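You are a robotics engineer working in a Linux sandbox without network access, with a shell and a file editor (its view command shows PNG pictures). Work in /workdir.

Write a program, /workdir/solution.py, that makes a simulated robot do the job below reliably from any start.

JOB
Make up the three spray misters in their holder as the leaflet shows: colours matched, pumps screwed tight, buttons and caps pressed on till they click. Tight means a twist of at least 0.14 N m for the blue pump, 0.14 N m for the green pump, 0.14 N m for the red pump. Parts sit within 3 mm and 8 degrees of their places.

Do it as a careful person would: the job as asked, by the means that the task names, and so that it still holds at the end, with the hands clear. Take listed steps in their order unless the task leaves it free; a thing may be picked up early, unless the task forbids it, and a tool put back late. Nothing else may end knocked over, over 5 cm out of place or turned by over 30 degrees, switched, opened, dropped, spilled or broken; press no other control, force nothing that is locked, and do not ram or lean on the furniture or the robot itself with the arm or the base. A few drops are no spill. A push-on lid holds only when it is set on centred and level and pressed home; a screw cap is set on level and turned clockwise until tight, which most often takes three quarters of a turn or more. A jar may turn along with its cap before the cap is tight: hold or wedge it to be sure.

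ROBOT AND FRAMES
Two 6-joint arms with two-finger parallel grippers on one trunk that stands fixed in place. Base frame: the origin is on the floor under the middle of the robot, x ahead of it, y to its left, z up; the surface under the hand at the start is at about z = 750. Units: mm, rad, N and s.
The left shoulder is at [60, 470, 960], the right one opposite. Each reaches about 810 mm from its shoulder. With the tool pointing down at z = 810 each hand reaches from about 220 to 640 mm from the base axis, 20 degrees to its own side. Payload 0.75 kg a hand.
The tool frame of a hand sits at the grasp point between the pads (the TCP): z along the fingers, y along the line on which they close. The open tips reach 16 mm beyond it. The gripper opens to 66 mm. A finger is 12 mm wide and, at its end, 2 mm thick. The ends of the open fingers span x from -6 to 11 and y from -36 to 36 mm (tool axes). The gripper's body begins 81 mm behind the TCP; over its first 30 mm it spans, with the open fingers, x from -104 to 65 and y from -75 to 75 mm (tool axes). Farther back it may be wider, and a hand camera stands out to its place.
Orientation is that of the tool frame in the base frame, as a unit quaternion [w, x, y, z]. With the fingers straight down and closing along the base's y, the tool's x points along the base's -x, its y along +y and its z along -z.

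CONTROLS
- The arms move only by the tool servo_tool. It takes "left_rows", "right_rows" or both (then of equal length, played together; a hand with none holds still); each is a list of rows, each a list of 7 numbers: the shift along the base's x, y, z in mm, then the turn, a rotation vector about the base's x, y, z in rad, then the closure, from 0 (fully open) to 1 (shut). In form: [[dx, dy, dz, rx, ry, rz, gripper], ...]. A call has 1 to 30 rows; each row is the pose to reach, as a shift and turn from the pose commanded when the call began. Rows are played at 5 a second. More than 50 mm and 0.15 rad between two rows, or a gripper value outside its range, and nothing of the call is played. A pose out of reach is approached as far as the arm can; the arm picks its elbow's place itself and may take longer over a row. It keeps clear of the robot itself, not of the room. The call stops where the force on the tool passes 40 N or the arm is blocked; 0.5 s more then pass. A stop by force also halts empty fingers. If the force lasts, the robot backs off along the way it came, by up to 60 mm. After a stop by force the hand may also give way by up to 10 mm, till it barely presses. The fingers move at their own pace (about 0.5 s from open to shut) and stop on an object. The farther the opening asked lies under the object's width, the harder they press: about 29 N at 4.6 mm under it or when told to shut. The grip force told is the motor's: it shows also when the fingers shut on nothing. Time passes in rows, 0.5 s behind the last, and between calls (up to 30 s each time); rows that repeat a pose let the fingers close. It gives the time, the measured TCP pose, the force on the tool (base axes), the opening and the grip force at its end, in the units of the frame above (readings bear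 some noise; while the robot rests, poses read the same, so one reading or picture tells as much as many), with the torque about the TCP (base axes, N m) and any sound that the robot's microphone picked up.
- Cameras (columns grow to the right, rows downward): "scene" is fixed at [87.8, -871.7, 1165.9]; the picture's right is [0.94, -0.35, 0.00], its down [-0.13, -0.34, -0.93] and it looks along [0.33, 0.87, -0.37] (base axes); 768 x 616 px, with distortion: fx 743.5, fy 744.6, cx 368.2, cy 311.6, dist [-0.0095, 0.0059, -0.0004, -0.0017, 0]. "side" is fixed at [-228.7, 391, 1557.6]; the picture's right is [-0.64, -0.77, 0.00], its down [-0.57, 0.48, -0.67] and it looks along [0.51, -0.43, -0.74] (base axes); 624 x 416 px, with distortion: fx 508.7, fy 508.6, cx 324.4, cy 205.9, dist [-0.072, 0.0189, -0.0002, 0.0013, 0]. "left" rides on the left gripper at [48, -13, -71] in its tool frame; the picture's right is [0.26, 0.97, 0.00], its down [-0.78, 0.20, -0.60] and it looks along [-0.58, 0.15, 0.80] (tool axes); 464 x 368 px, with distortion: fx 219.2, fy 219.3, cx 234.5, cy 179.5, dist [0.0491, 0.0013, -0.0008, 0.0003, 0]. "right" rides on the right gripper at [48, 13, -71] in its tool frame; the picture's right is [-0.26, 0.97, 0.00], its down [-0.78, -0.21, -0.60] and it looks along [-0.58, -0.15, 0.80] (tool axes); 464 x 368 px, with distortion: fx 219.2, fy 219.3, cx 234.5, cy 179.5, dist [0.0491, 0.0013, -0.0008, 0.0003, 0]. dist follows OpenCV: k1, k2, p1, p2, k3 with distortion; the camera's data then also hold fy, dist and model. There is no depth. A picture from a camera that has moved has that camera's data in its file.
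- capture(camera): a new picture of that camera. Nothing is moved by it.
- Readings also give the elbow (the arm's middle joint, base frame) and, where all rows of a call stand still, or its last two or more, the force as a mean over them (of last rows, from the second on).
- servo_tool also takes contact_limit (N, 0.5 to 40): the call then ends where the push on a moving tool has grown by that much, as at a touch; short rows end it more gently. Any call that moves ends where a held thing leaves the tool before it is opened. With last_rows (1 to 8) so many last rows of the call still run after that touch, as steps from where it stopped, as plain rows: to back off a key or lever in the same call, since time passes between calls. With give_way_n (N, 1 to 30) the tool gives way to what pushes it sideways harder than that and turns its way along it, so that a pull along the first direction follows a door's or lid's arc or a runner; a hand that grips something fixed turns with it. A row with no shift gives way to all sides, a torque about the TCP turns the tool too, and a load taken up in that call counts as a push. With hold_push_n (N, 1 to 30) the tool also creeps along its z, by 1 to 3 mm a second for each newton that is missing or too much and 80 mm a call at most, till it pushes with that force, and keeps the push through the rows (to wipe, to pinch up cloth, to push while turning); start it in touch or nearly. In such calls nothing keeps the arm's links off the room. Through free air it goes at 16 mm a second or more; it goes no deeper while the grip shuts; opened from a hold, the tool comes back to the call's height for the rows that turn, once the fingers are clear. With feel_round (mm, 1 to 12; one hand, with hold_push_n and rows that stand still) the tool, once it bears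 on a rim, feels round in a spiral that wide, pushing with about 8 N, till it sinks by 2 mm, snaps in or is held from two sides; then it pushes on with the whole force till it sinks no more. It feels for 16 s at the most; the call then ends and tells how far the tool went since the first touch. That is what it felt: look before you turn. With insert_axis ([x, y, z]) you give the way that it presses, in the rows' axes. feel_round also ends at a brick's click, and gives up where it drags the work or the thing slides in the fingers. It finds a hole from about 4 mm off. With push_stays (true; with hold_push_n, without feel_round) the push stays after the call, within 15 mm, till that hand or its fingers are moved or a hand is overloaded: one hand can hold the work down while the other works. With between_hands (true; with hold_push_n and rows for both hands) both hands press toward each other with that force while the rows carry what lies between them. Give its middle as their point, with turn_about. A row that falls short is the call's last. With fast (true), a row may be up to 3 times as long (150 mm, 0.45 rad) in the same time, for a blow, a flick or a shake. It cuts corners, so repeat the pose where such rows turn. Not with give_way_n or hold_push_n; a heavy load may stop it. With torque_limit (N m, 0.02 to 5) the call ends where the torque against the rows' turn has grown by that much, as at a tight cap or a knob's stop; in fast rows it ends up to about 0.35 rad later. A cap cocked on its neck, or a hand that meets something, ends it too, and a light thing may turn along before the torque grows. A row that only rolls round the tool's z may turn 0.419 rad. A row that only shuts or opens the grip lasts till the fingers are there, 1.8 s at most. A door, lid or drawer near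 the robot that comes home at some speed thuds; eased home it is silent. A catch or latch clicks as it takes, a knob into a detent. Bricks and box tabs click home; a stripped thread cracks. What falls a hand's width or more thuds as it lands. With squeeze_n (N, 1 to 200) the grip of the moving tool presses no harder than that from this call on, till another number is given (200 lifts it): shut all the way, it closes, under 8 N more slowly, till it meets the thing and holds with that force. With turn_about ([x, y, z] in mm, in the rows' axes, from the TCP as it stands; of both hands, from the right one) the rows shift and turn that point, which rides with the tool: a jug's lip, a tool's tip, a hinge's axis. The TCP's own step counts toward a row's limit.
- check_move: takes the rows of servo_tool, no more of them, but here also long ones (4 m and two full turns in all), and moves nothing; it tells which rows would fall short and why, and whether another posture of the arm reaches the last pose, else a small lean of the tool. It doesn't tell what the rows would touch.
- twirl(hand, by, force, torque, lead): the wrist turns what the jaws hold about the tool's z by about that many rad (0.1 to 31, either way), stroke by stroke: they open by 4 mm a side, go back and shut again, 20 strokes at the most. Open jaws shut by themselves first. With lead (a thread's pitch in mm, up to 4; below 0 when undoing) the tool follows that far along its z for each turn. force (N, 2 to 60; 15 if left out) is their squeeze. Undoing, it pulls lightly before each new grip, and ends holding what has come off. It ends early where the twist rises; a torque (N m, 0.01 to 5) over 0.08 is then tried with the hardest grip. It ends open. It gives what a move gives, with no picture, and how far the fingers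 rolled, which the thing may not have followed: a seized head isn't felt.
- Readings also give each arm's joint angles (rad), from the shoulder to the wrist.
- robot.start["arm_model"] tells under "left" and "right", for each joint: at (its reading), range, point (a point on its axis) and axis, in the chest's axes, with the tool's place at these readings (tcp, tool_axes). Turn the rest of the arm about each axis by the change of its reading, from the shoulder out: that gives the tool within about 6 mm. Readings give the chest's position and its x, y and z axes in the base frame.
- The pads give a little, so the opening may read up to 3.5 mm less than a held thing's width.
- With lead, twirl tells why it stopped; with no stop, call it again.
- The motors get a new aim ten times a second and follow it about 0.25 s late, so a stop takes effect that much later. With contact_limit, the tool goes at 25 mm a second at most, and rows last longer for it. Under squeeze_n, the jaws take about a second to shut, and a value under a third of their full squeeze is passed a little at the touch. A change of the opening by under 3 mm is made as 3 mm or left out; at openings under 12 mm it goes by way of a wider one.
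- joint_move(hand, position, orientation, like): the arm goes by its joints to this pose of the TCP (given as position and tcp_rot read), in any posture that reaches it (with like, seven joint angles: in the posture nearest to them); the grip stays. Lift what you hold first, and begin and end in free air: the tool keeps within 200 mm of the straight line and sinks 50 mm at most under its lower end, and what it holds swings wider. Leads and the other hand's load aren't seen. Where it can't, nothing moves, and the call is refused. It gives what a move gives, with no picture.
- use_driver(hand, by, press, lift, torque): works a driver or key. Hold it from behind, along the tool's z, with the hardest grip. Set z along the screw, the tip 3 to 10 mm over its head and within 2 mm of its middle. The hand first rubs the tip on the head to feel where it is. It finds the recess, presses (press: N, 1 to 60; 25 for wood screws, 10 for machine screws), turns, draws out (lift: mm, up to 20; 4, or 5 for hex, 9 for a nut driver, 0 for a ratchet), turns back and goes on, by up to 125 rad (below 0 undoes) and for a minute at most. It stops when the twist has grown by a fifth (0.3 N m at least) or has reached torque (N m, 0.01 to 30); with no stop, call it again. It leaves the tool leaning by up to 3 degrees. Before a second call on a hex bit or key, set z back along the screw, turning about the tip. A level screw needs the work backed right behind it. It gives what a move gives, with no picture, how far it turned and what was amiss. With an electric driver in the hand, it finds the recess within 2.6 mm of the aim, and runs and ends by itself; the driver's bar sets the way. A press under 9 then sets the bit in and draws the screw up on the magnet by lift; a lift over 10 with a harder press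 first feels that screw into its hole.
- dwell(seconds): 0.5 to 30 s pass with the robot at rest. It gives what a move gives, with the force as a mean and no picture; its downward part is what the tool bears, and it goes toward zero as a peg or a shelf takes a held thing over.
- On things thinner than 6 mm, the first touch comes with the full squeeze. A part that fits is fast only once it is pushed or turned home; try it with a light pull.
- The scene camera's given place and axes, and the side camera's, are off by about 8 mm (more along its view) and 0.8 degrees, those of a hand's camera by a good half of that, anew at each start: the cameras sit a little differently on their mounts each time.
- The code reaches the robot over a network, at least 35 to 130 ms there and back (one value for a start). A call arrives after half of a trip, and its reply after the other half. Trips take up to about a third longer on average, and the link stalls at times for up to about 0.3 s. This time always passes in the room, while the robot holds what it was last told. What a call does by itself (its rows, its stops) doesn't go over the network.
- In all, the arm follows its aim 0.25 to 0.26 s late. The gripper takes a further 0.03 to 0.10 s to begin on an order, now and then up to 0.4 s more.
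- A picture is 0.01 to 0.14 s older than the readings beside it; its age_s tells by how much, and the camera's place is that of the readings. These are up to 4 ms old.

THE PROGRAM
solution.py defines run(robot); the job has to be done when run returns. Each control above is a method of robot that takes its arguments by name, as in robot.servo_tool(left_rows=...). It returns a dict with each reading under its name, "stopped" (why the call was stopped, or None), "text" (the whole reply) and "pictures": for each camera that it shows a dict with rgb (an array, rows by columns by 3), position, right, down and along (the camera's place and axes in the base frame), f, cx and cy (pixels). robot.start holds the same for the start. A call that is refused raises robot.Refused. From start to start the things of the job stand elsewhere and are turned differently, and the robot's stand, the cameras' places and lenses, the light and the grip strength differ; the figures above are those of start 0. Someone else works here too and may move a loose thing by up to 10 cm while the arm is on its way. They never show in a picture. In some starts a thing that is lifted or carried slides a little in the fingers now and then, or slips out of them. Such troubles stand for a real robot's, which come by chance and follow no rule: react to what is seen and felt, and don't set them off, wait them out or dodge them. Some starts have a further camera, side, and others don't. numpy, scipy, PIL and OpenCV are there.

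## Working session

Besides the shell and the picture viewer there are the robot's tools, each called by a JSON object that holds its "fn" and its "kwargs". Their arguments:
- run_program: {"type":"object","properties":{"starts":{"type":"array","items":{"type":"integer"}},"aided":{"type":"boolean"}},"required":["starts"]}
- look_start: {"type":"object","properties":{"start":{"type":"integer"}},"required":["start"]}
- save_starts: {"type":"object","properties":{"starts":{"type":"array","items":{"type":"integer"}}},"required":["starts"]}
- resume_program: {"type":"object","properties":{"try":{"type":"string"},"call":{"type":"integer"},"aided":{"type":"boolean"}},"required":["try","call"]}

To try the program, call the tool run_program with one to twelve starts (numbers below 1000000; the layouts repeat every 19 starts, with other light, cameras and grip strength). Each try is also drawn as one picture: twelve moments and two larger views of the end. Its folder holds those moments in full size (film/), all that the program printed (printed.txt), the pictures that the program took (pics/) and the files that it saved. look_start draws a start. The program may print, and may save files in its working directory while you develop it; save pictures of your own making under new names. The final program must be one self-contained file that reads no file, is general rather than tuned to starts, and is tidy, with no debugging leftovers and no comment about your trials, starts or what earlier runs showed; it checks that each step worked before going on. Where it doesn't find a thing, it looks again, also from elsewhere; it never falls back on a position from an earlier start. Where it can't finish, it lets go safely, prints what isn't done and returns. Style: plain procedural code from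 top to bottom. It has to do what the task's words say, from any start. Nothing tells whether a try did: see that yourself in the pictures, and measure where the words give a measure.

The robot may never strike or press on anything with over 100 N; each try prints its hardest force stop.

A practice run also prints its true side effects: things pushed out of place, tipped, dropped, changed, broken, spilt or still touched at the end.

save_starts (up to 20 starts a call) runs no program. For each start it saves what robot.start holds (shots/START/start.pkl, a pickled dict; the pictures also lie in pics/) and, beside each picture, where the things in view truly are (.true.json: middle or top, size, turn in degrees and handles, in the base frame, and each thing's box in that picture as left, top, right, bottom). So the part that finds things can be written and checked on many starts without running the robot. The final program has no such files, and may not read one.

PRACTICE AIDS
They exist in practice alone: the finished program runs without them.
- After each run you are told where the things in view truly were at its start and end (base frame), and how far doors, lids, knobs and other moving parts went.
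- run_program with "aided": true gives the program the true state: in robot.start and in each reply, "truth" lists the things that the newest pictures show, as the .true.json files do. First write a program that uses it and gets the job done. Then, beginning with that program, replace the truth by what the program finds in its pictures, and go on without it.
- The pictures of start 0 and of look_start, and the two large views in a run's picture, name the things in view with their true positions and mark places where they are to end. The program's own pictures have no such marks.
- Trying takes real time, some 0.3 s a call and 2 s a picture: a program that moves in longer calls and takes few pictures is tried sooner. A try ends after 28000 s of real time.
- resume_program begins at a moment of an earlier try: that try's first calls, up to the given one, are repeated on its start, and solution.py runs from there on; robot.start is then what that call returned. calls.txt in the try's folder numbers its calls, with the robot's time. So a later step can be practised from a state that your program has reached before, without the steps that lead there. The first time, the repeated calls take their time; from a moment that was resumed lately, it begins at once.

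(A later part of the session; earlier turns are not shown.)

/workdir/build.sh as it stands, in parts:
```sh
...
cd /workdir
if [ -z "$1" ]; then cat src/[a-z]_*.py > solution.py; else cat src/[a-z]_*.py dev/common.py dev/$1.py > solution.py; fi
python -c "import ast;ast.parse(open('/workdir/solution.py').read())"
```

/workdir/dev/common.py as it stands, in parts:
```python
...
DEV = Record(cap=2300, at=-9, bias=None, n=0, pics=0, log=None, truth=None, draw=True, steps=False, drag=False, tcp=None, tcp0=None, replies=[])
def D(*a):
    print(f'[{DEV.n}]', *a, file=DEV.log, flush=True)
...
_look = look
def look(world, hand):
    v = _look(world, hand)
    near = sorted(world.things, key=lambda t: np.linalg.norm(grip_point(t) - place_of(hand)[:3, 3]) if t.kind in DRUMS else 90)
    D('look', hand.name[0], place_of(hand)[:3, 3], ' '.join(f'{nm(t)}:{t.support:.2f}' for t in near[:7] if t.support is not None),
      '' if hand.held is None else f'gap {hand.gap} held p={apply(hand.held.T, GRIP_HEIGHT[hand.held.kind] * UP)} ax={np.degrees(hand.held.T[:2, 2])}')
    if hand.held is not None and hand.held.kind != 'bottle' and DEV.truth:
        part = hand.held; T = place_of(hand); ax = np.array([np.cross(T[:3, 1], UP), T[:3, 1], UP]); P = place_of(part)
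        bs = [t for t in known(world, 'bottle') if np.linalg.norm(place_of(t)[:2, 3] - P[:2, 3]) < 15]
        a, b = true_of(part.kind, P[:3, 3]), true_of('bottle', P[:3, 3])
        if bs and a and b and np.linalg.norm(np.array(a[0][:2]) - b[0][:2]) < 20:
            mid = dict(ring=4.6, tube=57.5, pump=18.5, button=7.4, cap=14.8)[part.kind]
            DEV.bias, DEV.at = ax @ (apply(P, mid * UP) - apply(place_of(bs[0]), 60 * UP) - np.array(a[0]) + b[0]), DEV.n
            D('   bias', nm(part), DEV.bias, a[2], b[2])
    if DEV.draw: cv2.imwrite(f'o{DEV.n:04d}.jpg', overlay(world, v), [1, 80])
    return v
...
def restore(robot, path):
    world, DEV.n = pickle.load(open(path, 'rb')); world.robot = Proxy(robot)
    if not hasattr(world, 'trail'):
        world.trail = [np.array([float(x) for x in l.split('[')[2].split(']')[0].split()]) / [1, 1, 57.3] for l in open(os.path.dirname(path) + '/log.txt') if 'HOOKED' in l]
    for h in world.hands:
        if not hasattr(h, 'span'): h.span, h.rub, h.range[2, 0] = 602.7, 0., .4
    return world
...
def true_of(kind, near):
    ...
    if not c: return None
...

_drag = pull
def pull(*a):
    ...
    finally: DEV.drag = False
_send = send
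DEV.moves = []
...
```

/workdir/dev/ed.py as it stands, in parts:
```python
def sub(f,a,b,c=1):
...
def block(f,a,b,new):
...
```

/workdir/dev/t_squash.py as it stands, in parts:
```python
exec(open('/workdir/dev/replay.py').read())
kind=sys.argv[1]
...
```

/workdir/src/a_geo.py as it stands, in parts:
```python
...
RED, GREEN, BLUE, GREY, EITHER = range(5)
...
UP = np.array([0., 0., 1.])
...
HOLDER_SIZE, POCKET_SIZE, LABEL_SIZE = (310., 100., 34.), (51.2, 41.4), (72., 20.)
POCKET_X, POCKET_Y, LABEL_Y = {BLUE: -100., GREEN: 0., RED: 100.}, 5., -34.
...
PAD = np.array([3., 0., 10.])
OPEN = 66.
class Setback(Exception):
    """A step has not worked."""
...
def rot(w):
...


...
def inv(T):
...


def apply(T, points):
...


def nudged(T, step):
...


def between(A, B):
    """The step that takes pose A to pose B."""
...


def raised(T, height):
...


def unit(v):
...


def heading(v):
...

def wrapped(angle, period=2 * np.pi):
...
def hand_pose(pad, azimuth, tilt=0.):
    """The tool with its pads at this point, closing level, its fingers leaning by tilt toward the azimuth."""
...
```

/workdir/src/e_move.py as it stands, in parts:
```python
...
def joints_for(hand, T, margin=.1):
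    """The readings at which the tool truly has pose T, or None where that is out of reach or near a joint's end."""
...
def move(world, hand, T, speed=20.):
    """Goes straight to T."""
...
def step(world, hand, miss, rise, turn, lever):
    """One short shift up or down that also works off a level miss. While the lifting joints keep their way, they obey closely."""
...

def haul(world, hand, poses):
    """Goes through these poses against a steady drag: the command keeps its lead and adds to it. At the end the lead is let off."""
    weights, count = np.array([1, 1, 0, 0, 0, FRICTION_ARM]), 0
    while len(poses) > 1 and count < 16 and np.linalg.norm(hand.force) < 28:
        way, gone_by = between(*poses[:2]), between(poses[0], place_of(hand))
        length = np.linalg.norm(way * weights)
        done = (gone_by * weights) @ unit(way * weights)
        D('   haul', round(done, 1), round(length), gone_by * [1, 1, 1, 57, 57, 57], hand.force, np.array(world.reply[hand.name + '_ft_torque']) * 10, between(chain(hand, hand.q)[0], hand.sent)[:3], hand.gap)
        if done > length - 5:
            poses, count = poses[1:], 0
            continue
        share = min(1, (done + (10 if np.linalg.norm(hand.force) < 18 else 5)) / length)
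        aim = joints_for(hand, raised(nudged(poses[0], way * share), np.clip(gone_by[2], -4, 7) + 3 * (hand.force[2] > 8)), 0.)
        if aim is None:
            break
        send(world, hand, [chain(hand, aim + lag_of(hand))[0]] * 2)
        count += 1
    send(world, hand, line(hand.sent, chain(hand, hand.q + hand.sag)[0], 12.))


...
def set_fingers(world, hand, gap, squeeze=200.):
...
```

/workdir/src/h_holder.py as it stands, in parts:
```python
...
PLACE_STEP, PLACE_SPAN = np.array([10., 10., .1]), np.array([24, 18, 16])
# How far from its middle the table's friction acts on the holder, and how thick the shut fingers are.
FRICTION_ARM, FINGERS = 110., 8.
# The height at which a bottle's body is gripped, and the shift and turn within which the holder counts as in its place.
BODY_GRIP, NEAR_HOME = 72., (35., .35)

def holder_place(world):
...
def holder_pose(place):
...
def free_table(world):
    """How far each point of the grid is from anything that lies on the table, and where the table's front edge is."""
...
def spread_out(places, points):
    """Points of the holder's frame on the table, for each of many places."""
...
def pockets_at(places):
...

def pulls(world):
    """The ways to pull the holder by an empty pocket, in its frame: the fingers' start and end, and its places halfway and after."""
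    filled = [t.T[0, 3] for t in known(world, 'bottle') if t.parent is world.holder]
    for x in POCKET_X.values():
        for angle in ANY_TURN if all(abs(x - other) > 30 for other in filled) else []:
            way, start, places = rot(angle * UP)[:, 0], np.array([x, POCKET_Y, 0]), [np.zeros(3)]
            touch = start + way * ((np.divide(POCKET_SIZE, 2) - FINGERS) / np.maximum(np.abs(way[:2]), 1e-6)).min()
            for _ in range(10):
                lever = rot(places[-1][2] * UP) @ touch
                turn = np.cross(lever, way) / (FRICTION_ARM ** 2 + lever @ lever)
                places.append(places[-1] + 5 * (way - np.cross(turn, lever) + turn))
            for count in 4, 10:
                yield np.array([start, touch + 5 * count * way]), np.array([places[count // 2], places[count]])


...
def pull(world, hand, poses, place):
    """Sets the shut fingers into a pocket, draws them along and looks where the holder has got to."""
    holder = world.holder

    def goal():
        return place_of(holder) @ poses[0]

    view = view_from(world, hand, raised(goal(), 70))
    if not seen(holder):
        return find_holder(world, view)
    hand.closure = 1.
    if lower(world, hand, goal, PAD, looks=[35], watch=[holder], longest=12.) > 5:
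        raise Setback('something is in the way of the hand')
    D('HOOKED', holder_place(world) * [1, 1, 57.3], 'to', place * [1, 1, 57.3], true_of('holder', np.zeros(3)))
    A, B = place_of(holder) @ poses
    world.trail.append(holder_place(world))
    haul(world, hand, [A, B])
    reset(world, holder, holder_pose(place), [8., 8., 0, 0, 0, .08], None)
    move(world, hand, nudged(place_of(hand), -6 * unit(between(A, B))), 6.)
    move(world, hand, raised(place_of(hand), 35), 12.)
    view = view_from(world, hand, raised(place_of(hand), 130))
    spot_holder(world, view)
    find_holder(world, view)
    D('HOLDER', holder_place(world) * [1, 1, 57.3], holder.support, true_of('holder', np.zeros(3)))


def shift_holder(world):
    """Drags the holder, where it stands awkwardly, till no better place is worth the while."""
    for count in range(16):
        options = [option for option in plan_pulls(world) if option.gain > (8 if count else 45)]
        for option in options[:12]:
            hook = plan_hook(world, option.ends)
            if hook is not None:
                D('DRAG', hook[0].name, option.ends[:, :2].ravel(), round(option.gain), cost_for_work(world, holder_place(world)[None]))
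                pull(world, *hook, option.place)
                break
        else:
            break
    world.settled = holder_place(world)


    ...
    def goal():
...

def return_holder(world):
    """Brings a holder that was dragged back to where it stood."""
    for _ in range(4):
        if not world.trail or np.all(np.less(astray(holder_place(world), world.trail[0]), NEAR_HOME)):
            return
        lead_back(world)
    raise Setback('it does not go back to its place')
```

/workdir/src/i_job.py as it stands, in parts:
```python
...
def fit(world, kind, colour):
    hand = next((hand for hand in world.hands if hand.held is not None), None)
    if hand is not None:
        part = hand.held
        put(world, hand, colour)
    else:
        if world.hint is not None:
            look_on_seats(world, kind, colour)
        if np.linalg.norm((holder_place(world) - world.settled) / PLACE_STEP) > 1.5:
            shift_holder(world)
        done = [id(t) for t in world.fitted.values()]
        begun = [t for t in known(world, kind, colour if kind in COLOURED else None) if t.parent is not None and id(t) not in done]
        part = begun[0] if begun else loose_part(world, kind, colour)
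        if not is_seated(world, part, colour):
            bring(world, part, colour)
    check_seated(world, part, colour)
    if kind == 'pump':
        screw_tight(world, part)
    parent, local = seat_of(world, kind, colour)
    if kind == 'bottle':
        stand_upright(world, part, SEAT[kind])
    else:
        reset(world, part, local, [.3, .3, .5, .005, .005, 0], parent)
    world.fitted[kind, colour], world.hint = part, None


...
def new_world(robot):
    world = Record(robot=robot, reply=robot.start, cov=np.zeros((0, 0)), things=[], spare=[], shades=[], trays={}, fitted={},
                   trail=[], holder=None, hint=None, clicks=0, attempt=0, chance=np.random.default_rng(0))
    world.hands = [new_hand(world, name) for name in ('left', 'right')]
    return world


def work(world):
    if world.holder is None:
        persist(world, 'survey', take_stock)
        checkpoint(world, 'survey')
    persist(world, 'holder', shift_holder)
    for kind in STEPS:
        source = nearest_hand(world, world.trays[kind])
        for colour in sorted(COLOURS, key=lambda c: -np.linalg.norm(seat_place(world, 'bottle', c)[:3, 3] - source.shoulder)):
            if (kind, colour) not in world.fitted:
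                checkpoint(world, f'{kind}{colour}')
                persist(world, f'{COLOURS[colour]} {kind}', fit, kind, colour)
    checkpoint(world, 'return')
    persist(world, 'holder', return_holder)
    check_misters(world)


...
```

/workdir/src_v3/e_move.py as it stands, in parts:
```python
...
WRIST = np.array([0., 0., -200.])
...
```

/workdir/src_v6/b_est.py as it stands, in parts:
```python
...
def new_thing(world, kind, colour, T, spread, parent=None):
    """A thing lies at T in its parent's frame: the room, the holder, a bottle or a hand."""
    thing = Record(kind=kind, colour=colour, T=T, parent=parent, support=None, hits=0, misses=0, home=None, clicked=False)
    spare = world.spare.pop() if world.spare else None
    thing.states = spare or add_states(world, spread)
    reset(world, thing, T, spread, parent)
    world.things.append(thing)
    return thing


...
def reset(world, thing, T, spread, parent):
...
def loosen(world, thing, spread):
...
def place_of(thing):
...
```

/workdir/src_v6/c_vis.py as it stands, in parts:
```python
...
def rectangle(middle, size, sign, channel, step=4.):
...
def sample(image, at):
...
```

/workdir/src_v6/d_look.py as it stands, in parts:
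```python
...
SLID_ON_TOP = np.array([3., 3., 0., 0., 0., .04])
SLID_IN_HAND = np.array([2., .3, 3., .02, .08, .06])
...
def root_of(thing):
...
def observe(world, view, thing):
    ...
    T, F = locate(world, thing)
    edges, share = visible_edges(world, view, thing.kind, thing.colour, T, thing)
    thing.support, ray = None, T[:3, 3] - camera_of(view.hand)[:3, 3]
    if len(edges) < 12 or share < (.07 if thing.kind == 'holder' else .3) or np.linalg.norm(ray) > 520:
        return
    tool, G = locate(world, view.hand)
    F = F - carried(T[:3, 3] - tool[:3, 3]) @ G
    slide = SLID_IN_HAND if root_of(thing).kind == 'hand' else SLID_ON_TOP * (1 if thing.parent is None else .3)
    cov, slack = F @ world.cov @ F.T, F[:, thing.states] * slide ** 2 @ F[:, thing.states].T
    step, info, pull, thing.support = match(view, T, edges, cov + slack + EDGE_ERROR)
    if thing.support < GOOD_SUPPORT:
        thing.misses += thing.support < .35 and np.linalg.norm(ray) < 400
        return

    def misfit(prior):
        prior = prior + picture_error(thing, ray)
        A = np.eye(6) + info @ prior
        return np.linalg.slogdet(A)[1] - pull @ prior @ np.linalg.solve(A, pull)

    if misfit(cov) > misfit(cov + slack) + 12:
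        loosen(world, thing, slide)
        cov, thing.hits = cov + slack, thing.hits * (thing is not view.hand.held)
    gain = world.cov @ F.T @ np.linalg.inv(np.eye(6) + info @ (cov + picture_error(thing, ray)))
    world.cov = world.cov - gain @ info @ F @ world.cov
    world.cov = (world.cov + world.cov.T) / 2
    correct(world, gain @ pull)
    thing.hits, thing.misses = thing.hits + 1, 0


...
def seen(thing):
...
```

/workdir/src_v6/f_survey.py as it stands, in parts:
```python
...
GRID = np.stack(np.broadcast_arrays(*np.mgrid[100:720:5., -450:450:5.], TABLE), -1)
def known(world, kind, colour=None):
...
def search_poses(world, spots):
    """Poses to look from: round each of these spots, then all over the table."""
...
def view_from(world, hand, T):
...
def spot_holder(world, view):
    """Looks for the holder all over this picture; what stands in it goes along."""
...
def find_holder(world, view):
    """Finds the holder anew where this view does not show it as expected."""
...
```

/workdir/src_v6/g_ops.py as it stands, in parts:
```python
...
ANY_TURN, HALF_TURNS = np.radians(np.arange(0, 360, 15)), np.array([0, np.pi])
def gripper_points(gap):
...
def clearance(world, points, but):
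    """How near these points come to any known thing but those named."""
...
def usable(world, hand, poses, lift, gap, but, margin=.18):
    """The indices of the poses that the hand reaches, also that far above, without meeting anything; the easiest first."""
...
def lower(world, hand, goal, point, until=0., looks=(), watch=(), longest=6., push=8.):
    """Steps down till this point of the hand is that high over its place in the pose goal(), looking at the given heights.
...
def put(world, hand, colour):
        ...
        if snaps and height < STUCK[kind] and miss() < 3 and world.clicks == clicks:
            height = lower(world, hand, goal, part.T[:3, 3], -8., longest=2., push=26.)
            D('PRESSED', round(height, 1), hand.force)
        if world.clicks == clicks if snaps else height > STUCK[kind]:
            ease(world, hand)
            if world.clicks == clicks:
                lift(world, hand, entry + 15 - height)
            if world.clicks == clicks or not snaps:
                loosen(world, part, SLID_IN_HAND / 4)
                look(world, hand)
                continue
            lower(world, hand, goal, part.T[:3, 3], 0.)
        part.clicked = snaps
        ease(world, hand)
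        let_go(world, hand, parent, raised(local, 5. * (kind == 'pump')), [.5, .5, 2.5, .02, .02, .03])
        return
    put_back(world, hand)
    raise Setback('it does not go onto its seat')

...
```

View /tmp/m.png

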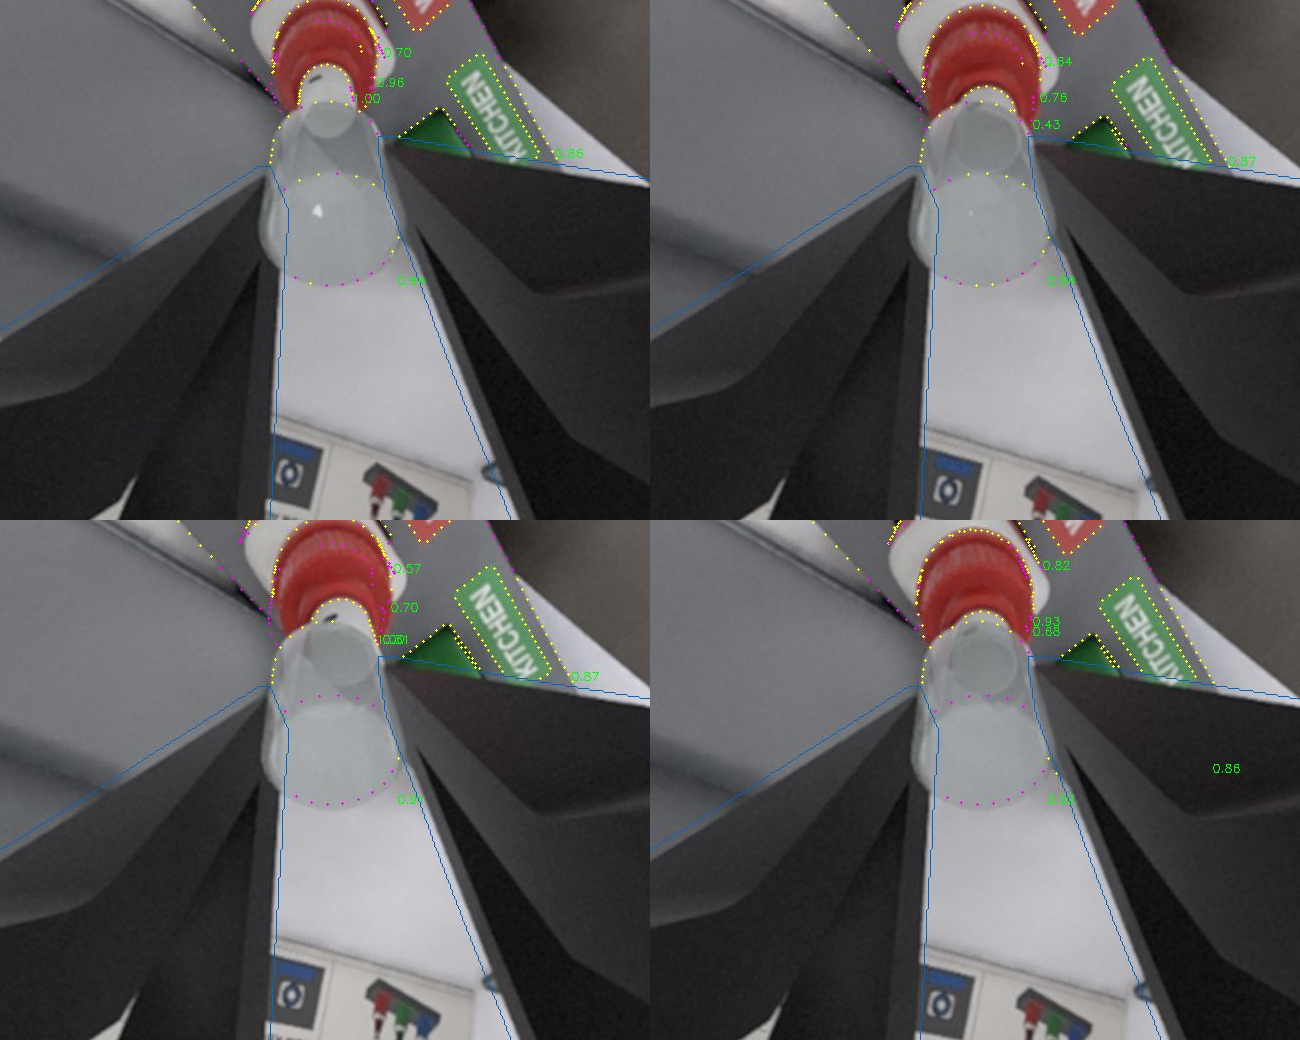

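```bash
cd /workdir; cat > /tmp/p.py <<'EOF'
import sys; sys.path.insert(0,'/workdir/dev')
from ed import *
sub('src/e_move.py','def haul(world, hand, poses):\n    """Goes through these poses against a steady drag: the command keeps its lead and adds to it. At the end the lead is let off."""',
 'def haul(world, hand, poses, climb):\n    """Goes through these poses against a steady drag, which may lift the hand by climb.\n\n    The command keeps its lead and adds to it; at the end the lead is let off.\n    """')
sub('src/e_move.py','np.clip(gone_by[2], -4, 7)','np.clip(gone_by[2], -4, climb)')
sub('src/h_holder.py','haul(world, hand, [A, B])','haul(world, hand, [A, B], 7.)')
block('src/h_holder.py','    look(world, hand)\n    haul(world, hand, [place_of','def return_holder','''    haul(world, hand, [place_of(hand)] + poses[1:], 2.)
    T = place_of(hand) @ inv(grip)
    reset(world, holder, holder_pose([*T[:2, 3], heading(T[:3, 0])]), [5., 5., 0, 0, 0, .08], None)
    # The drag leans the bottle till it jams in its pocket. Led over the pocket's middle in a light grip, it stands free again.
    set_fingers(world, hand, 0, 7.)
    for _ in range(8):
        look(world, hand)
        miss = between(place_of(hand), goal())
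        D('   centre', miss * [1, 1, 1, 57, 57, 57], hand.force, hand.gap, true_of('bottle', place_of(hand)[:3, 3]))
        if np.linalg.norm(miss[:3]) < 1.5 or not seen(holder):
            break
        step(world, hand, miss[:3], np.clip(miss[2], -3, 3), miss[3:], PAD)
    set_fingers(world, hand, OPEN)
    for bottle in known(world, 'bottle'):
        loosen(world, bottle, [1.5, 1.5, 0, 0, 0, .03])
    move(world, hand, raised(place_of(hand), 95), 12.)
    find_holder(world, look(world, hand))
    D('HOLDER', holder_place(world) * [1, 1, 57.3], holder.support, true_of('holder', np.zeros(3)), true_of('bottle', place_of(hand)[:3, 3]))


''')
sub('src/d_look.py','''    cov, slack = F @ world.cov @ F.T, F[:, thing.states] * slide ** 2 @ F[:, thing.states].T
''','''    loose = thing.parent if thing.fast else thing
    cov, slack = F @ world.cov @ F.T, F[:, loose.states] * slide ** 2 @ F[:, loose.states].T
''')
sub('src/d_look.py','        loosen(world, thing, slide)\n','        loosen(world, loose, slide)\n')
sub('src/b_est.py','home=None, clicked=False)','home=None, clicked=False, fast=False)')
sub('src/i_job.py','''    world.fitted[kind, colour], world.hint = part, None''','''    world.fitted[kind, colour], world.hint, part.fast = part, None, kind in ('pump', 'button', 'cap')''')
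sub('src/g_ops.py','''                loosen(world, part, SLID_IN_HAND / 4)
''','''                loosen(world, part, SLID_IN_HAND / 4)
                loosen(world, parent, SLID_ON_TOP / 2)
''')
sub('dev/common.py','''    for h in world.hands:
        if not hasattr(h, 'span')''','''    for t in world.things:
        if not hasattr(t, 'fast'): t.fast = t.kind in ('pump', 'button', 'cap') and any(t is f for f in world.fitted.values())
    for h in world.hands:
        if not hasattr(h, 'span')''')
EOF
python /tmp/p.py; ./build.sh full
```

```text
(no output)
```

{"fn": "resume_program", "kwargs": {"try": "030_start70", "call": 1436, "aided": true}}

```text
start 70: the program ran to its end; ended at 2677 s after 864 calls; force stops 0; side effects: none; picture: runs/032_start70/film.png
truly, at the start (base frame, mm): bottle holder middle [474.0, 96.0, 767.0], turned -105.0 degrees; blue bottle middle [533.0, 335.0, 814.0], turned -82.0 degrees; blue neck ring middle [434.0, 412.0, 758.0], turned -90.0 degrees; dip tube middle [525.0, -174.0, 818.0], turned -88.0 degrees; green bottle middle [534.0, 487.0, 814.0], turned -96.0 degrees; green neck ring middle [433.0, 342.0, 758.0], turned -90.0 degrees; dip tube middle [527.0, -234.0, 818.0], turned -88.0 degrees; red bottle middle [534.0, 411.0, 814.0], turned -87.0 degrees; red neck ring middle [434.0, 482.0, 758.0], turned -90.0 degrees; dip tube middle [529.0, -294.0, 818.0], turned -88.0 degrees; blue pump middle [469.0, -166.0, 772.0], turned -88.0 degrees; spray button middle [421.0, -168.0, 761.0], turned -88.0 degrees; dust cap middle [378.0, -191.0, 769.0], turned -88.0 degrees; green pump middle [474.0, -306.0, 772.0], turned -88.0 degrees; spray button middle [423.0, -228.0, 761.0], turned -88.0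 degrees; dust cap middle [380.0, -251.0, 769.0], turned -88.0 degrees
truly, at the end (base frame, mm): bottle holder middle [306.0, 36.0, 767.0], turned -106.0 degrees; blue bottle middle [367.0, 255.0, 777.0], turned -5.0 degrees; blue neck ring middle [407.0, 251.0, 769.0], turned 68.0 degrees; green bottle middle [520.0, 91.0, 771.0], turned -16.0 degrees; green neck ring middle [530.0, 128.0, 768.0], turned -14.0 degrees; red bottle middle [285.0, -61.0, 822.0], turned -106.0 degrees; red neck ring middle [285.0, -60.0, 860.0], turned -158.0 degrees; blue pump middle [430.0, 249.0, 767.0], turned -91.0 degrees; spray button middle [449.0, 247.0, 763.0], turned -83.0 degrees; dust cap middle [446.0, 247.0, 764.0], turned 16.0 degrees; green pump middle [537.0, 152.0, 765.0], turned -27.0 degrees; dust cap middle [542.0, 168.0, 763.0], turned -21.0 degrees; red pump middle [285.0, -61.0, 886.0], turned -39.0 degrees; spray button middle [285.0, -61.0, 905.0], turned -32.0 degrees; dust cap middle [285.0, -61.0, 902.0], turned -58.0 degrees; leaflet middle [720.0, 106.0, 883.0], turned -87.0 degrees
holder: it does not go back to its place
holder: it does not go back to its place
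holder: it does not go back to its place
 File "solution.py", line 1857, in look
    v = _look(world, hand)
  File "solution.py", line 614, in look
    return study(world, take_picture(world, hand))
                        ~~~~~~~~~~~~^^^^^^^^^^^^^
  File "solution.py", line 402, in take_picture
    rgb = listen(world, world.robot.capture(camera=hand.name))['pictures'][hand.name]['rgb']
                        ~~~~~~~~~~~~~~~~~~~^^^^^^^^^^^^^^^^^^
  File "solution.py", line 1837, in f
    if DEV.n > DEV.cap: raise RuntimeError('too many calls')
                        ^^^^^^^^^^^^^^^^^^^^^^^^^^^^^^^^^^^^
RuntimeError: too many calls

calls 2301 real 847
```

```bash
cd /workdir; grep -vE " step | haul " runs/032_start70/log.txt | cut -c1-200 | head -90
```

```text
[1436] CHECKPOINT cap0
[1438] look r [ 395.9 -258.5  966.5]  
[1440] look r [ 418.8 -276.   962.6] hol:0.92 
[1442] look r [ 392.7 -228.6  965. ]  
[1442] plan cap 0 right [25.3  0. ]
[1444] look r [ 384.5 -319.3  828.2] cap:0.69 
[1448] look r [ 382.3 -316.3  800.9] cap:0.69 
[1454] look r [ 385.2 -315.8  784.4] cap:0.52 
[1459] gap 22.4
[1460] look r [ 384.2 -315.9  777.9] cap:0.73 gap 22.4 held p=[ 3.1 -0.6  6.6] ax=[-0.1 -0.4]
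[1462] look r [ 383.3 -316.1  805.1] cap:0.97 gap 22.4 held p=[ 3.2 -0.6  6.2] ax=[-0.3 -0.3]
[1464] look r [ 289.  -146.1  962.8] cap:0.85 but:1.00 pumR:0.83 hol:0.84 botR:0.70 gap 22.4 held p=[ 3.2 -0.5  6.1] ax=[-0.3 -0.2]
[1464]    bias cap [ 0.1  0.5 -2. ] 2 0
[1467] look r [ 285.3 -147.9  950.4] cap:0.89 botR:0.57 rinR:0.96 hol:0.85 gap 22.4 held p=[ 3.2 -0.5  6. ] ax=[-0.3 -0.2]
[1467]    bias cap [-1.1  2.4 -2.3] 2 0
[1472] look r [ 288.1 -148.3  943.5] cap:0.89 pumR:0.14 botR:0.64 rinR:0.73 hol:0.86 gap 22.4 held p=[ 3.2 -0.5  6. ] ax=[-0.3 -0.2]
[1472]    bias cap [-1.2  2.4 -2.2] 2 0
[1474] GATE cap 27.7 miss [  0.1   0.8 -27.7] bias [-1.2  2.4 -2.2]
[1475] look r [ 287.9 -148.5  940.7] cap:0.87 pumR:0.14 botR:0.64 rinR:0.73 hol:0.86 gap 22.4 held p=[ 3.2 -0.5  6. ] ax=[-0.3 -0.2]
[1475]    bias cap [-0.1  2.4 -2. ] 2 0
[1481] look r [ 288.1 -148.   926.2] cap:0.92 botR:0.75 rinR:0.73 hol:0.86 gap 22.4 held p=[ 3.2 -0.5  5.9] ax=[-0.3 -0.2]
[1481]    bias cap [-0.9  2.8 -2.5] 2 0
[1485] LOWERED cap 6.8 [-0.2  0.4 10.8] [0. 0.] 3.0 1.4
[1492] look r [ 287.9 -147.8  954.8] cap:0.93 pumR:0.07 botR:0.71 rinR:0.76 hol:0.85 gap 22.4 held p=[ 3.2 -0.5  5.9] ax=[-0.4 -0.2]
[1492]    bias cap [-0.7  2.6 -2.8] 1 0
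[1495] look r [ 289.4 -146.9  952.7] cap:0.88 but:1.00 pumR:0.31 botR:0.65 rinR:0.78 hol:0.85 gap 22.4 held p=[ 3.1 -0.5  5.9] ax=[-0.4 -0.2]
[1495]    bias cap [ 0.6  1.  -2. ] 2 0
[1499] look r [ 286.  -148.8  944.3] cap:0.87 pumR:0.80 botR:0.86 rinR:0.68 hol:0.85 gap 22.4 held p=[ 3.1 -0.5  6. ] ax=[-0.4 -0.2]
[1499]    bias cap [ 3.4  0.4 -2.4] 1 0
[1501] GATE cap 28.5 miss [ -0.8  -0.3 -28.5] bias [ 3.4  0.4 -2.4]
[1502] look r [ 284.3 -149.2  941.5] cap:0.96 pumR:0.58 botR:0.82 rinR:0.96 hol:0.85 gap 22.4 held p=[ 3.1 -0.4  6. ] ax=[-0.4 -0.2]
[1502]    bias cap [ 3.1  0.1 -2.3] 1 0
[1507] LOWERED cap 22.9 [1.8 1.7 9.1] [0. 0.] 0.1 2.0
[1514] look r [ 283.3 -149.4  955.1] cap:0.93 but:1.00 pumR:0.50 botR:0.86 rinR:0.90 hol:0.85 gap 22.4 held p=[ 3.1 -0.4  6.1] ax=[-0.4 -0.2]
[1514]    bias cap [ 1.   0.9 -2.8] 2 0
[1519] look r [ 286.6 -146.1  950.6] cap:0.85 but:0.95 pumR:0.81 botR:1.00 rinR:0.89 hol:0.86 gap 22.4 held p=[ 3.1 -0.4  6.1] ax=[-0.5 -0.2]
[1519]    bias cap [ 1.1  0.1 -2.3] 2 0
[1523] look r [ 285.4 -148.1  945.1] cap:0.85 pumR:0.52 botR:0.82 rinR:0.96 hol:0.85 gap 22.4 held p=[ 3.1 -0.4  6.1] ax=[-0.5 -0.2]
[1523]    bias cap [ 1.8 -0.3 -2.9] 2 0
[1525] GATE cap 28.1 miss [ -0.4   0.7 -28.1] bias [ 1.8 -0.3 -2.9]
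[1526] look r [ 285.5 -148.   941.4] cap:0.83 pumR:0.45 botR:1.00 rinR:0.96 hol:0.85 gap 22.4 held p=[ 3.1 -0.4  6.1] ax=[-0.5 -0.2]
[1526]    bias cap [ 2.2 -0.4 -3.5] 2 0
[1532] look r [ 285.  -148.5  927.1] cap:0.89 pumR:0.78 botR:0.89 rinR:0.88 hol:0.82 gap 22.4 held p=[ 3.1 -0.4  6.1] ax=[-0.5 -0.2]
[1532]    bias cap [ 2.  -0.6 -2.9] 1 0
[1538] LOWERED cap 1.2 [-0.1 -0.3  2.1] [0.9 0. ] 2.1 0.3
[1542] SOUND ['heard: snap']
[1542] PRESSED -2.6 [ 1.4  2.3 14.3]
[1547] look r [ 282.3 -150.   941.6] cap:0.75 pumR:0.52 botR:0.93 rinR:0.96 hol:0.79 
[1547] SEATED cap 0.4 2.6 ([284.0, -148.0, 902.0], -58.0, 0, [887.0, 917.0])
[1547] CHECKPOINT return
[1549] look r [315.4 -51.2 938.3] cap:0.57 pumG:0.58 botG:0.93 rinG:0.96 hol:0.97 
[1552] look r [312.8 -52.1 914.4] cap:0.74 pumG:0.64 botG:0.93 rinG:0.96 hol:0.94 
[1556] look r [312.8 -52.  878.1] pumG:0.72 botG:0.96 rinG:0.88 cap:0.57 hol:0.95 
[1560] look r [312.8 -52.1 856.2] rinG:0.80 botG:1.00 pumG:0.72 cap:0.72 hol:0.87 
[1567] BODY right 34.6 6 ([305.0, -51.0, 767.0], -106.0, 0, [750.0, 784.0])
[1585] TRUTH green bottle [310. -52. 822.] 0 -> [300.  32. 829.] 16
[1585] TRUTH green neck ring [311. -51. 860.] 0 -> [303.  43. 866.] 16
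[1585] TRUTH green pump [310. -52. 886.] 0 -> [305.  49. 891.] 16
[1585] TRUTH spray button [310. -52. 905.] 0 -> [306.  55. 909.] 16
[1585] TRUTH dust cap [310. -52. 902.] 0 -> [306.  54. 906.] 16
[1585] look r [305.3  35.4 848.2] botG:0.29 hol:0.46 
[1585]    centre [ 0.6  1.2 -4.2  0.2  0.2 -0.7] [0.4 3.  6.9] 37.6 ([300.0, 32.0, 829.0], -107.0, 16, [765.0, 894.0])
[1588] look r [306.4  36.  935.8] cap:0.38 pumG:0.17 botG:0.46 rinG:0.62 hol:0.61 
[1588] HOLDER [ 300.9   35.7 -108.4] 0.6111111111111112 ([292.0, 20.0, 767.0], -107.0, 0, [750.0, 784.0]) ([300.0, 29.0, 832.0], -107.0, 12, [768.0, 896.0])
[1591] look l [304.6  30.4 931.6] cap:0.28 pumG:0.29 botG:0.00 rinG:0.42 hol:0.53 
[1593] look l [279.9  68.2 959.6] cap:0.17 hol:0.52 pumG:0.24 botG:0.07 
[1595] look l [293.7  13.5 936.8] cap:0.04 pumG:0.00 botG:0.21 rinG:0.04 hol:0.73 
[1597] look l [295.2  14.5 923.4] cap:0.14 pumG:0.00 botG:0.21 rinG:0.04 hol:0.73 
[1602] look l [297.9  15.1 876.2] pumG:0.22 botG:0.11 rinG:0.03 cap:0.24 hol:0.71 
[1606] look l [297.8  15.7 854.3] rinG:0.18 botG:0.07 pumG:0.16 cap:0.39 hol:0.73 
[1613] BODY left 34.6 10 ([292.0, 20.0, 767.0], -107.0, 0, [750.0, 784.0])
[1642] TRUTH blue bottle [327. 113. 822.] 0 -> [367. 255. 777.] 100
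[1642] TRUTH blue neck ring [327. 112. 860.] 0 -> [407. 251. 769.] 100
[1642] TRUTH green bottle [300.  29. 832.] 12 -> [475.  94. 824.] 72
[1642] TRUTH green neck ring [302.  37. 870.] 12 -> [486. 130. 835.] 72
[1642] TRUTH blue pump [327. 113. 886.] 0 -> [430. 249. 767.] 100
[1642] TRUTH spray button [327. 113. 905.] 0 -> [449. 247. 763.] 100
[1642] TRUTH dust cap [327. 113. 902.] 0 -> [446. 247. 764.] 100
[1642] TRUTH green pump [303.  42. 895.] 12 -> [492. 153. 844.] 72
[1642] TRUTH spray button [304.  46. 913.] 12 -> [498. 170. 850.] 72
[1642] TRUTH dust cap [304.  45. 910.] 12 -> [497. 167. 849.] 72
[1642] look l [476.9  84.4 840.4] botG:0.11 cap:0.35 hol:0.06 
[1642]    centre [-1.7 -1.6  3.6  0.9 -1.4 -0. ] [-4.2  2.6 -0.6] 36.6 ([475.0, 94.0, 824.0], -101.0, 72, [783.0, 866.0])
[1645] TRUTH green bottle [475.  94. 824.] 72 -> [520.  91. 771.] 96
[1645] TRUTH green neck ring [486. 130. 835.] 72 -> [530. 128. 768.] 94
[1645] TRUTH green pump [492. 153. 844.] 72 -> [537. 152. 765.] 96
[1645] TRUTH spray button [498. 170. 850.] 72 -> [542. 170. 763.] 96
[1645] TRUTH dust cap [497. 167. 849.] 72 -> [542. 168. 763.] 96
[1645] look l [477.8  83.2 930.1] cap:0.11 pumG:0.00 botG:0.04 rinG:0.04 hol:0.02 
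[1647] look l [441.7 107.4 959.5] cap:0.38 hol:0.06 pumG:0.44 botG:0.06 
```

```bash
cd /workdir; cp src_v6/e_move.py src/e_move.py; cp src_v6/a_geo.py src/a_geo.py; cp src_v6/h_holder.py src/h_holder.py; cat > /tmp/p.py <<'EOF'
import sys; sys.path.insert(0,'/workdir/dev')
from ed import *
block('src/h_holder.py','def pulls(world):',None,'''def cost_off_home(world, places):
    """How far each place is from where the holder stood, beyond what does not matter."""
    off = places - world.home
    return 2 * np.maximum(np.hypot(off[:, 0], off[:, 1]) - 20, 0) + 2 * FRICTION_ARM * np.maximum(np.abs(wrapped(off[:, 2])) - .17, 0)


def nudges(start, touch, way, lean):
    """A short and a long move of the fingers in the holder's frame, with the holder's places halfway and after."""
    places = [np.zeros(3)]
    for _ in range(10):
        lever = rot(places[-1][2] * UP) @ touch
        turn = np.cross(lever, way) / (FRICTION_ARM ** 2 + lever @ lever)
        places.append(places[-1] + 5 * (way - np.cross(turn, lever) + turn))
    for count in 4, 10:
        yield Record(ends=np.array([start, touch + 5 * count * way]), lean=lean, passes=np.array([places[count // 2], places[count]]))


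def pulls(world):
    """The ways to pull the holder by an empty pocket."""
    filled = [t.T[0, 3] for t in known(world, 'bottle') if t.parent is world.holder]
    for x in POCKET_X.values():
        for angle in ANY_TURN if all(abs(x - other) > 30 for other in filled) else []:
            way, start = rot(angle * UP)[:, 0], np.array([x, POCKET_Y, 0])
            touch = start + way * ((np.divide(POCKET_SIZE, 2) - FINGERS) / np.maximum(np.abs(way[:2]), 1e-6)).min()
            yield from nudges(start, touch, way, None)


def pushes(world):
    """The ways to push the holder by a side, with the hand leaning away from the misters."""
    for angle in ANY_TURN[::6]:
        inward, along = rot(angle * UP)[:, :2].T
        depth, width = np.abs([inward, along]) @ HOLDER_SIZE / 2
        for offset in np.linspace(25 - width, width - 25, 7 if width > depth else 3):
            touch = offset * along - (depth + FINGERS) * inward
            for slant in -.3, 0., .3:
                yield from nudges(touch - 14 * inward, touch, rot(slant * UP) @ inward, inward)


def plan_moves(world, options, cost):
    """The first moves of the ways to a better place that keep clear of what lies on the table, the best first, with their gains."""
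    cells = np.indices(2 * PLACE_SPAN + 1).reshape(3, -1).T
    places, here = holder_place(world) + (cells - PLACE_SPAN) * PLACE_STEP, len(cells) // 2
    room, edge = free_table(world)
    rim = np.vstack(rectangle(np.zeros(3), HOLDER_SIZE[:2], 1, GREY, 12.))[:, :2]
    gaps = np.vstack([sample(room, (spread_out(some, rim) - GRID[0, 0, :2])[..., ::-1] / 5) for some in np.array_split(places, 8)])
    risk = (np.maximum(15 - gaps, 0) ** 2).sum(1) / 100 + np.maximum(edge + 40 - places[:, 0], 0) / 3
    overhang = np.maximum(edge + 45 - pockets_at(places)[..., 0].min(1), 0)
    staying = cost(world, places) + 3 * overhang + 3 * np.minimum(risk, 30) * (np.arange(len(cells)) != here)
    for option in options:
        reached = np.dstack([spread_out(places, option.passes), places[:, 2:] + option.passes[:, 2]])
        halfway, after = np.ravel_multi_index((np.round((reached - places[0]) / PLACE_STEP).astype(int)).T, 2 * PLACE_SPAN + 1, mode='clip')
        wrists, reach = (option.ends, 700) if option.lean is None else (option.ends + WRIST[2] * np.sin(PUSH_TILT) * option.lean, 585)
        span = np.min([np.linalg.norm(spread_out(places, wrists) - hand.shoulder[:2], axis=-1).max(1) for hand in world.hands], 0)
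        blocked = (np.maximum(risk[halfway], risk[after]) > risk + 4) | (span > reach)
        effort = 4 + .05 * np.linalg.norm(option.ends[1] - option.ends[0]) + 2 * (risk[halfway] + risk[after]) + .1 * np.maximum(span - 590, 0)
        option.place, option.after, option.effort = reached[here, 1].copy(), np.int32(after), np.float32(np.where(blocked, np.inf, effort))
    best = staying.copy()
    for _ in range(8):
        for option in options:
            best = np.minimum(best, option.effort + best[option.after])
    for option in options:
        option.gain = staying[here] - option.effort[here] - best[option.after[here]]
    return sorted(options, key=lambda option: -option.gain)


def plan_hand(world, option):
    """A hand that can make this move, and its two poses in the holder's frame; or None."""
    holder = place_of(world.holder)
    points = apply(holder, option.ends + (HOLDER_SIZE[2] - (9 if option.lean is None else 13)) * UP)
    for hand in sorted(world.hands, key=lambda hand: np.linalg.norm(points.mean(0) - hand.shoulder)):
        if option.lean is None:
            leans = [(heading(points[0] - hand.shoulder) + swivel, tilt) for tilt in np.radians([0, 10, 20, 30]) for swivel in (0., .5, -.5, 1., -1.)]
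        else:
            leans = [(heading(holder[:3, :3] @ option.lean) + swivel, PUSH_TILT) for swivel in (0., .3, -.3)]
        for lean in leans:
            poses = [hand_pose(point, *lean) for point in points]
            but, lift = ([world.holder], 50.) if option.lean is None else ([t for t in world.things if root_of(t) is world.holder], 170.)
            if len(list(usable(world, hand, poses, lift, 0., but, .3))) == 2 and clearance(world, apply(poses[0], gripper_points(0.)), [world.holder]) > 6:
                return hand, inv(holder) @ poses
    return None


def slide(world, hand, poses, place):
    """Sets the shut fingers to the holder, draws them along and looks where it has got to."""
    holder = world.holder

    def goal():
        return place_of(holder) @ poses[0]

    view = view_from(world, hand, raised(goal(), 70))
    if not seen(holder):
        return find_holder(world, view)
    hand.closure = 1.
    if lower(world, hand, goal, PAD, looks=[35], watch=[holder], longest=12.) > 5:
        raise Setback('something is in the way of the hand')
    D('HOOKED', holder_place(world) * [1, 1, 57.3], 'to', place * [1, 1, 57.3], true_of('holder', np.zeros(3)))
    world.home = holder_place(world) if world.home is None else world.home
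    A, B = place_of(holder) @ poses
    haul(world, hand, A, B)
    reset(world, holder, holder_pose(place), [8., 8., 0, 0, 0, .08], None)
    move(world, hand, nudged(place_of(hand), -6 * unit(between(A, B))), 6.)
    move(world, hand, raised(place_of(hand), 35), 12.)
    view = view_from(world, *next(search_poses(world, [holder.T[:3, 3]])))
    spot_holder(world, view)
    find_holder(world, view)
    D('HOLDER', holder_place(world) * [1, 1, 57.3], holder.support, true_of('holder', np.zeros(3)))


def shift_holder(world, moves, cost, least_gain):
    """Slides the holder till no better place is worth the while."""
    for count in range(16):
        options = [option for option in plan_moves(world, list(moves(world)), cost) if option.gain > (8 if count else least_gain)]
        for option in options[:24]:
            plan = plan_hand(world, option)
            if plan is not None:
                D('DRAG', plan[0].name, option.ends[:, :2].ravel(), round(option.gain), cost(world, holder_place(world)[None]))
                slide(world, *plan, option.place)
                break
        else:
            break
    world.settled = holder_place(world)


def fetch_holder(world):
    """Draws the holder to where the hands work well, if it stands awkwardly."""
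    shift_holder(world, pulls, cost_for_work, 45)


def return_holder(world):
    """Pushes a holder that was drawn away back to where it stood."""
    if world.home is not None:
        shift_holder(world, pushes, cost_off_home, 8)
''')
sub('src/h_holder.py','''FRICTION_ARM, FINGERS = 110., 8.
''','''FRICTION_ARM, FINGERS = 110., 8.
PUSH_TILT = np.radians(38)
''')
sub('src/i_job.py','trail=[], holder=None','home=None, holder=None')
sub('src/i_job.py','            shift_holder(world)\n','            fetch_holder(world)\n')
sub('src/i_job.py',"'holder', shift_holder)","'holder', fetch_holder)")
block('dev/common.py',"    if not hasattr(world, 'trail'):","    for t in world.things:\n        if not hasattr(t, 'fast')","    if not hasattr(world, 'home'): world.home = world.first_place\n")
block('dev/common.py','_drag = pull','_send = send','''_drag = slide
def slide(*a):
    DEV.drag = True
    try: return _drag(*a)
    finally: DEV.drag = False
''')
EOF
python /tmp/p.py; ./build.sh full; cat > dev/simback.py <<'EOF'
import sys, glob, os, pickle, time
sys.path.insert(0, '/workdir')
import numpy as np, solution as S
S.D = lambda *a: None
rng = np.random.default_rng(0)
for d in sys.argv[1:]:
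    f = max(glob.glob(f'/workdir/runs/{d}/ck_cap*.pkl'), key=lambda f: pickle.load(open(f, 'rb'))[1])
    w = S.restore(S.Record(start=None, Refused=None), f)
    out = []
    def slide(world, hand, poses, place):
        here = S.holder_place(world)
        new = place + rng.normal(size=3) * [3, 3, .03]
        P = S.place_of(world.holder) @ poses[0]
        c = S.clearance(world, S.apply(P, S.gripper_points(0.)), [world.holder])
        q = S.joints_for(hand, P)
        print('    ', hand.name[0], poses[0][:2, 3], P[:3, 3], 'clear', round(c), 'q', q, '->', new * [1, 1, 57.3])
        world.holder.T = S.holder_pose(new); out.append(1)
    S.slide = slide
    print(d, S.holder_place(w) * [1, 1, 57.3], 'home', w.home * [1, 1, 57.3]); t = time.time()
    S.return_holder(w)
    off = S.holder_place(w) - w.home
    print('  ==', len(out), 'pushes; off', round(np.hypot(*off[:2])), round(S.wrapped(off[2]) * 57.3), 'time', round(time.time() - t))
print(w.hands[0].range)
EOF
OMP_NUM_THREADS=1 python dev/simback.py 030_start70 030_start60 030_start75 030_start66
```

```text
030_start70 [ 306.9  -53.7 -106.8] home [ 479.7   92.8 -106.6]
     r [180.6   1.1] [ 256.  -227.   780.7] clear 35 q [ 0.6  0.3  2.6  1.7  0.5 -2.7] -> [ 317.5   -7.6 -109.6]
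     r [180.6   1.1] [ 258.1 -178.2  780.7] clear 35 q [ 0.8  0.3  2.5  1.9  0.4 -2.6] -> [ 334.5   37.9 -108.9]
     r [180.8  25. ] [ 299.5 -141.2  780.7] clear 40 q [ 0.9  0.4  2.4  2.3  0.3 -2.6] -> [ 344.1   57.9 -108. ]
     r [130.  -75.8] [231.9 -42.4 780.7] clear 39 q [ 1.5  0.7  1.6 -0.8  1.1  2.2] -> [370.4  70.5 -97.8]
     l [ 43.3 -75.8] [289.4  37.9 780.7] clear 42 q [ 1.3  0.6  1.8 -1.   0.8  2.1] -> [410.   82.8 -95.6]
     l [  0.  -75.8] [334.5  90.2 780.7] clear 39 q [ 1.2  0.6  1.9 -1.1  0.7  2.1] -> [456.3  87.7 -99.6]
  == 6 pushes; off 24 7 time 16
030_start60 [ 367.3 -135.7   86.9] home [ 491.4 -109.4   34.4]
     r [-180.8    0. ] [ 357.6 -316.2  780.7] clear 39 q [ 0.2  0.4  2.3  1.2  0.7 -2.5] -> [367.4 -85.   82.8]
     r [43.3 75.8] [297.6 -32.5 780.7] clear 33 q [ 1.4  0.8  1.5 -0.9  0.9  2. ] -> [387.6 -87.   79.5]
     r [43.3 75.8] [321.1 -30.5 780.7] clear 33 q [ 1.3  0.8  1.5 -0.9  1.   2. ] -> [429.9 -88.9  68. ]
     l [86.7 75.8] [392.1  19.9 780.7] clear 28 q [ 1.1  0.7  1.7 -1.1  0.5  1.6] -> [454.  -96.9  55.6]
     l [86.7 75.8] [440.3  17.5 780.7] clear 28 q [ 0.9  0.7  1.6 -0.9  0.3  1.1] -> [ 475.7 -109.7   42.6]
  == 5 pushes; off 16 8 time 14
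030_start75 [308.9 -13.5 -57. ] home [ 367.4    3.4 -127.4]
     r [-43.3 -75.8] [221.7 -18.4 780.7] clear 42 q [ 1.5  0.6  1.9 -1.3  0.5  2. ] -> [322.9  -2.5 -60.4]
     l [-86.7 -75.8] [214.1  35.4 780.7] clear 39 q [ 1.5  0.8  1.4 -0.6  1.3  2.3] -> [342.8  14.  -71.8]
     l [-86.7 -75.8] [243.6  72.6 780.7] clear 39 q [ 1.4  0.7  1.7 -0.8  1.   2.3] -> [372.   22.5 -81.9]
     l [-130.   -75.8] [278.6 140.5 780.7] clear 39 q [ 1.3  0.5  2.1 -1.   0.8  2.3] -> [399.2  18.6 -93.4]
     l [-86.7 -75.8] [328.6 109.5 780.7] clear 39 q [ 1.2  0.5  2.  -1.2  0.6  2.1] -> [409.6  23.4 -95. ]
     l [-180.8   25. ] [450.3 201.3 780.7] clear 39 q [ 0.4  0.6  1.8  1.   0.8 -2.1] -> [ 409.8  -17.  -100.1]
     r [180.8 -25. ] [ 353.4 -190.5  780.7] clear 9 q [ 0.6  0.4  2.3  1.6  0.5 -2.3] -> [ 415.3   26.6 -104.7]
     l [-180.8   -0. ] [461.2 201.5 780.7] clear 39 q [ 0.3  0.7  1.7  0.9  0.9 -2.1] -> [ 404.9    9.8 -102.5]
     l [-180.8  -25. ] [419.6 191.7 780.7] clear 39 q [ 0.4  0.6  1.9  1.   0.8 -2.1] -> [ 403.3  -11.4 -101.5]
     r [180.6  -1.1] [ 366.3 -188.2  780.7] clear 12 q [ 0.7  0.4  2.3  2.1  0.3 -2.5] -> [411.9  34.1 -98.5]
     l [-180.8   25. ] [463.3 209.2 780.7] clear 39 q [ 0.3  0.6  1.8  0.9  0.8 -2.1] -> [ 402.6   -8.8 -104.6]
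     r [180.8   0. ] [ 356.9 -183.7  780.7] clear 10 q [ 0.6  0.4  2.3  1.7  0.4 -2.3] -> [ 410.5   14.  -105. ]
     l [-180.8    0. ] [457.3 188.7 780.7] clear 39 q [ 0.4  0.7  1.7  0.9  0.9 -2.1] -> [ 397.2   -3.8 -102.4]
     l [-86.7 -75.8] [341.8  97.1 780.7] clear 39 q [ 1.2  0.5  2.  -1.3  0.5  2.1] -> [ 411.9  -17.6 -102.6]
     r [180.6  -1.1] [ 371.4 -193.6  780.7] clear 11 q [ 0.6  0.4  2.3  2.1  0.3 -2.5] -> [ 410.4   -0.6 -102.5]
     l [-180.8  -25. ] [425.  181.3 780.7] clear 39 q [ 0.4  0.6  1.8  1.   0.8 -2.1] -> [ 406.9  -12.3 -100. ]
  == 16 pushes; off 42 27 time 40
030_start66 [246.2  -5.4 -93.7] home [ 345.6   -4.5 -130.7]
     l [-43.3 -75.8] [173.4  42.7 780.7] clear 41 q [ 1.6  0.6  1.8 -0.8  0.9  2.2] -> [260.4  -5.6 -99.6]
     l [-43.3 -75.8] [192.9  49.7 780.7] clear 41 q [ 1.5  0.6  1.9 -0.9  0.8  2.2] -> [ 296.2   -5.2 -108.7]
     r [86.7 75.8] [ 340.1 -111.6  780.7] clear 28 q [ 0.7  0.8  1.4  0.6  1.4 -2.4] -> [ 289.8    5.7 -109.2]
     l [-43.3 -75.8] [232.5  71.6 780.7] clear 41 q [ 1.4  0.5  2.1 -1.2  0.6  2.2] -> [ 327.7    2.4 -120.1]
  == 4 pushes; off 19 11 time 13
[[-3.1  3.1]
 [-1.8  1.2]
 [ 0.4  3.1]
 [-3.1  3.1]
 [-1.8  2.2]
 [-3.1  3.1]]
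```

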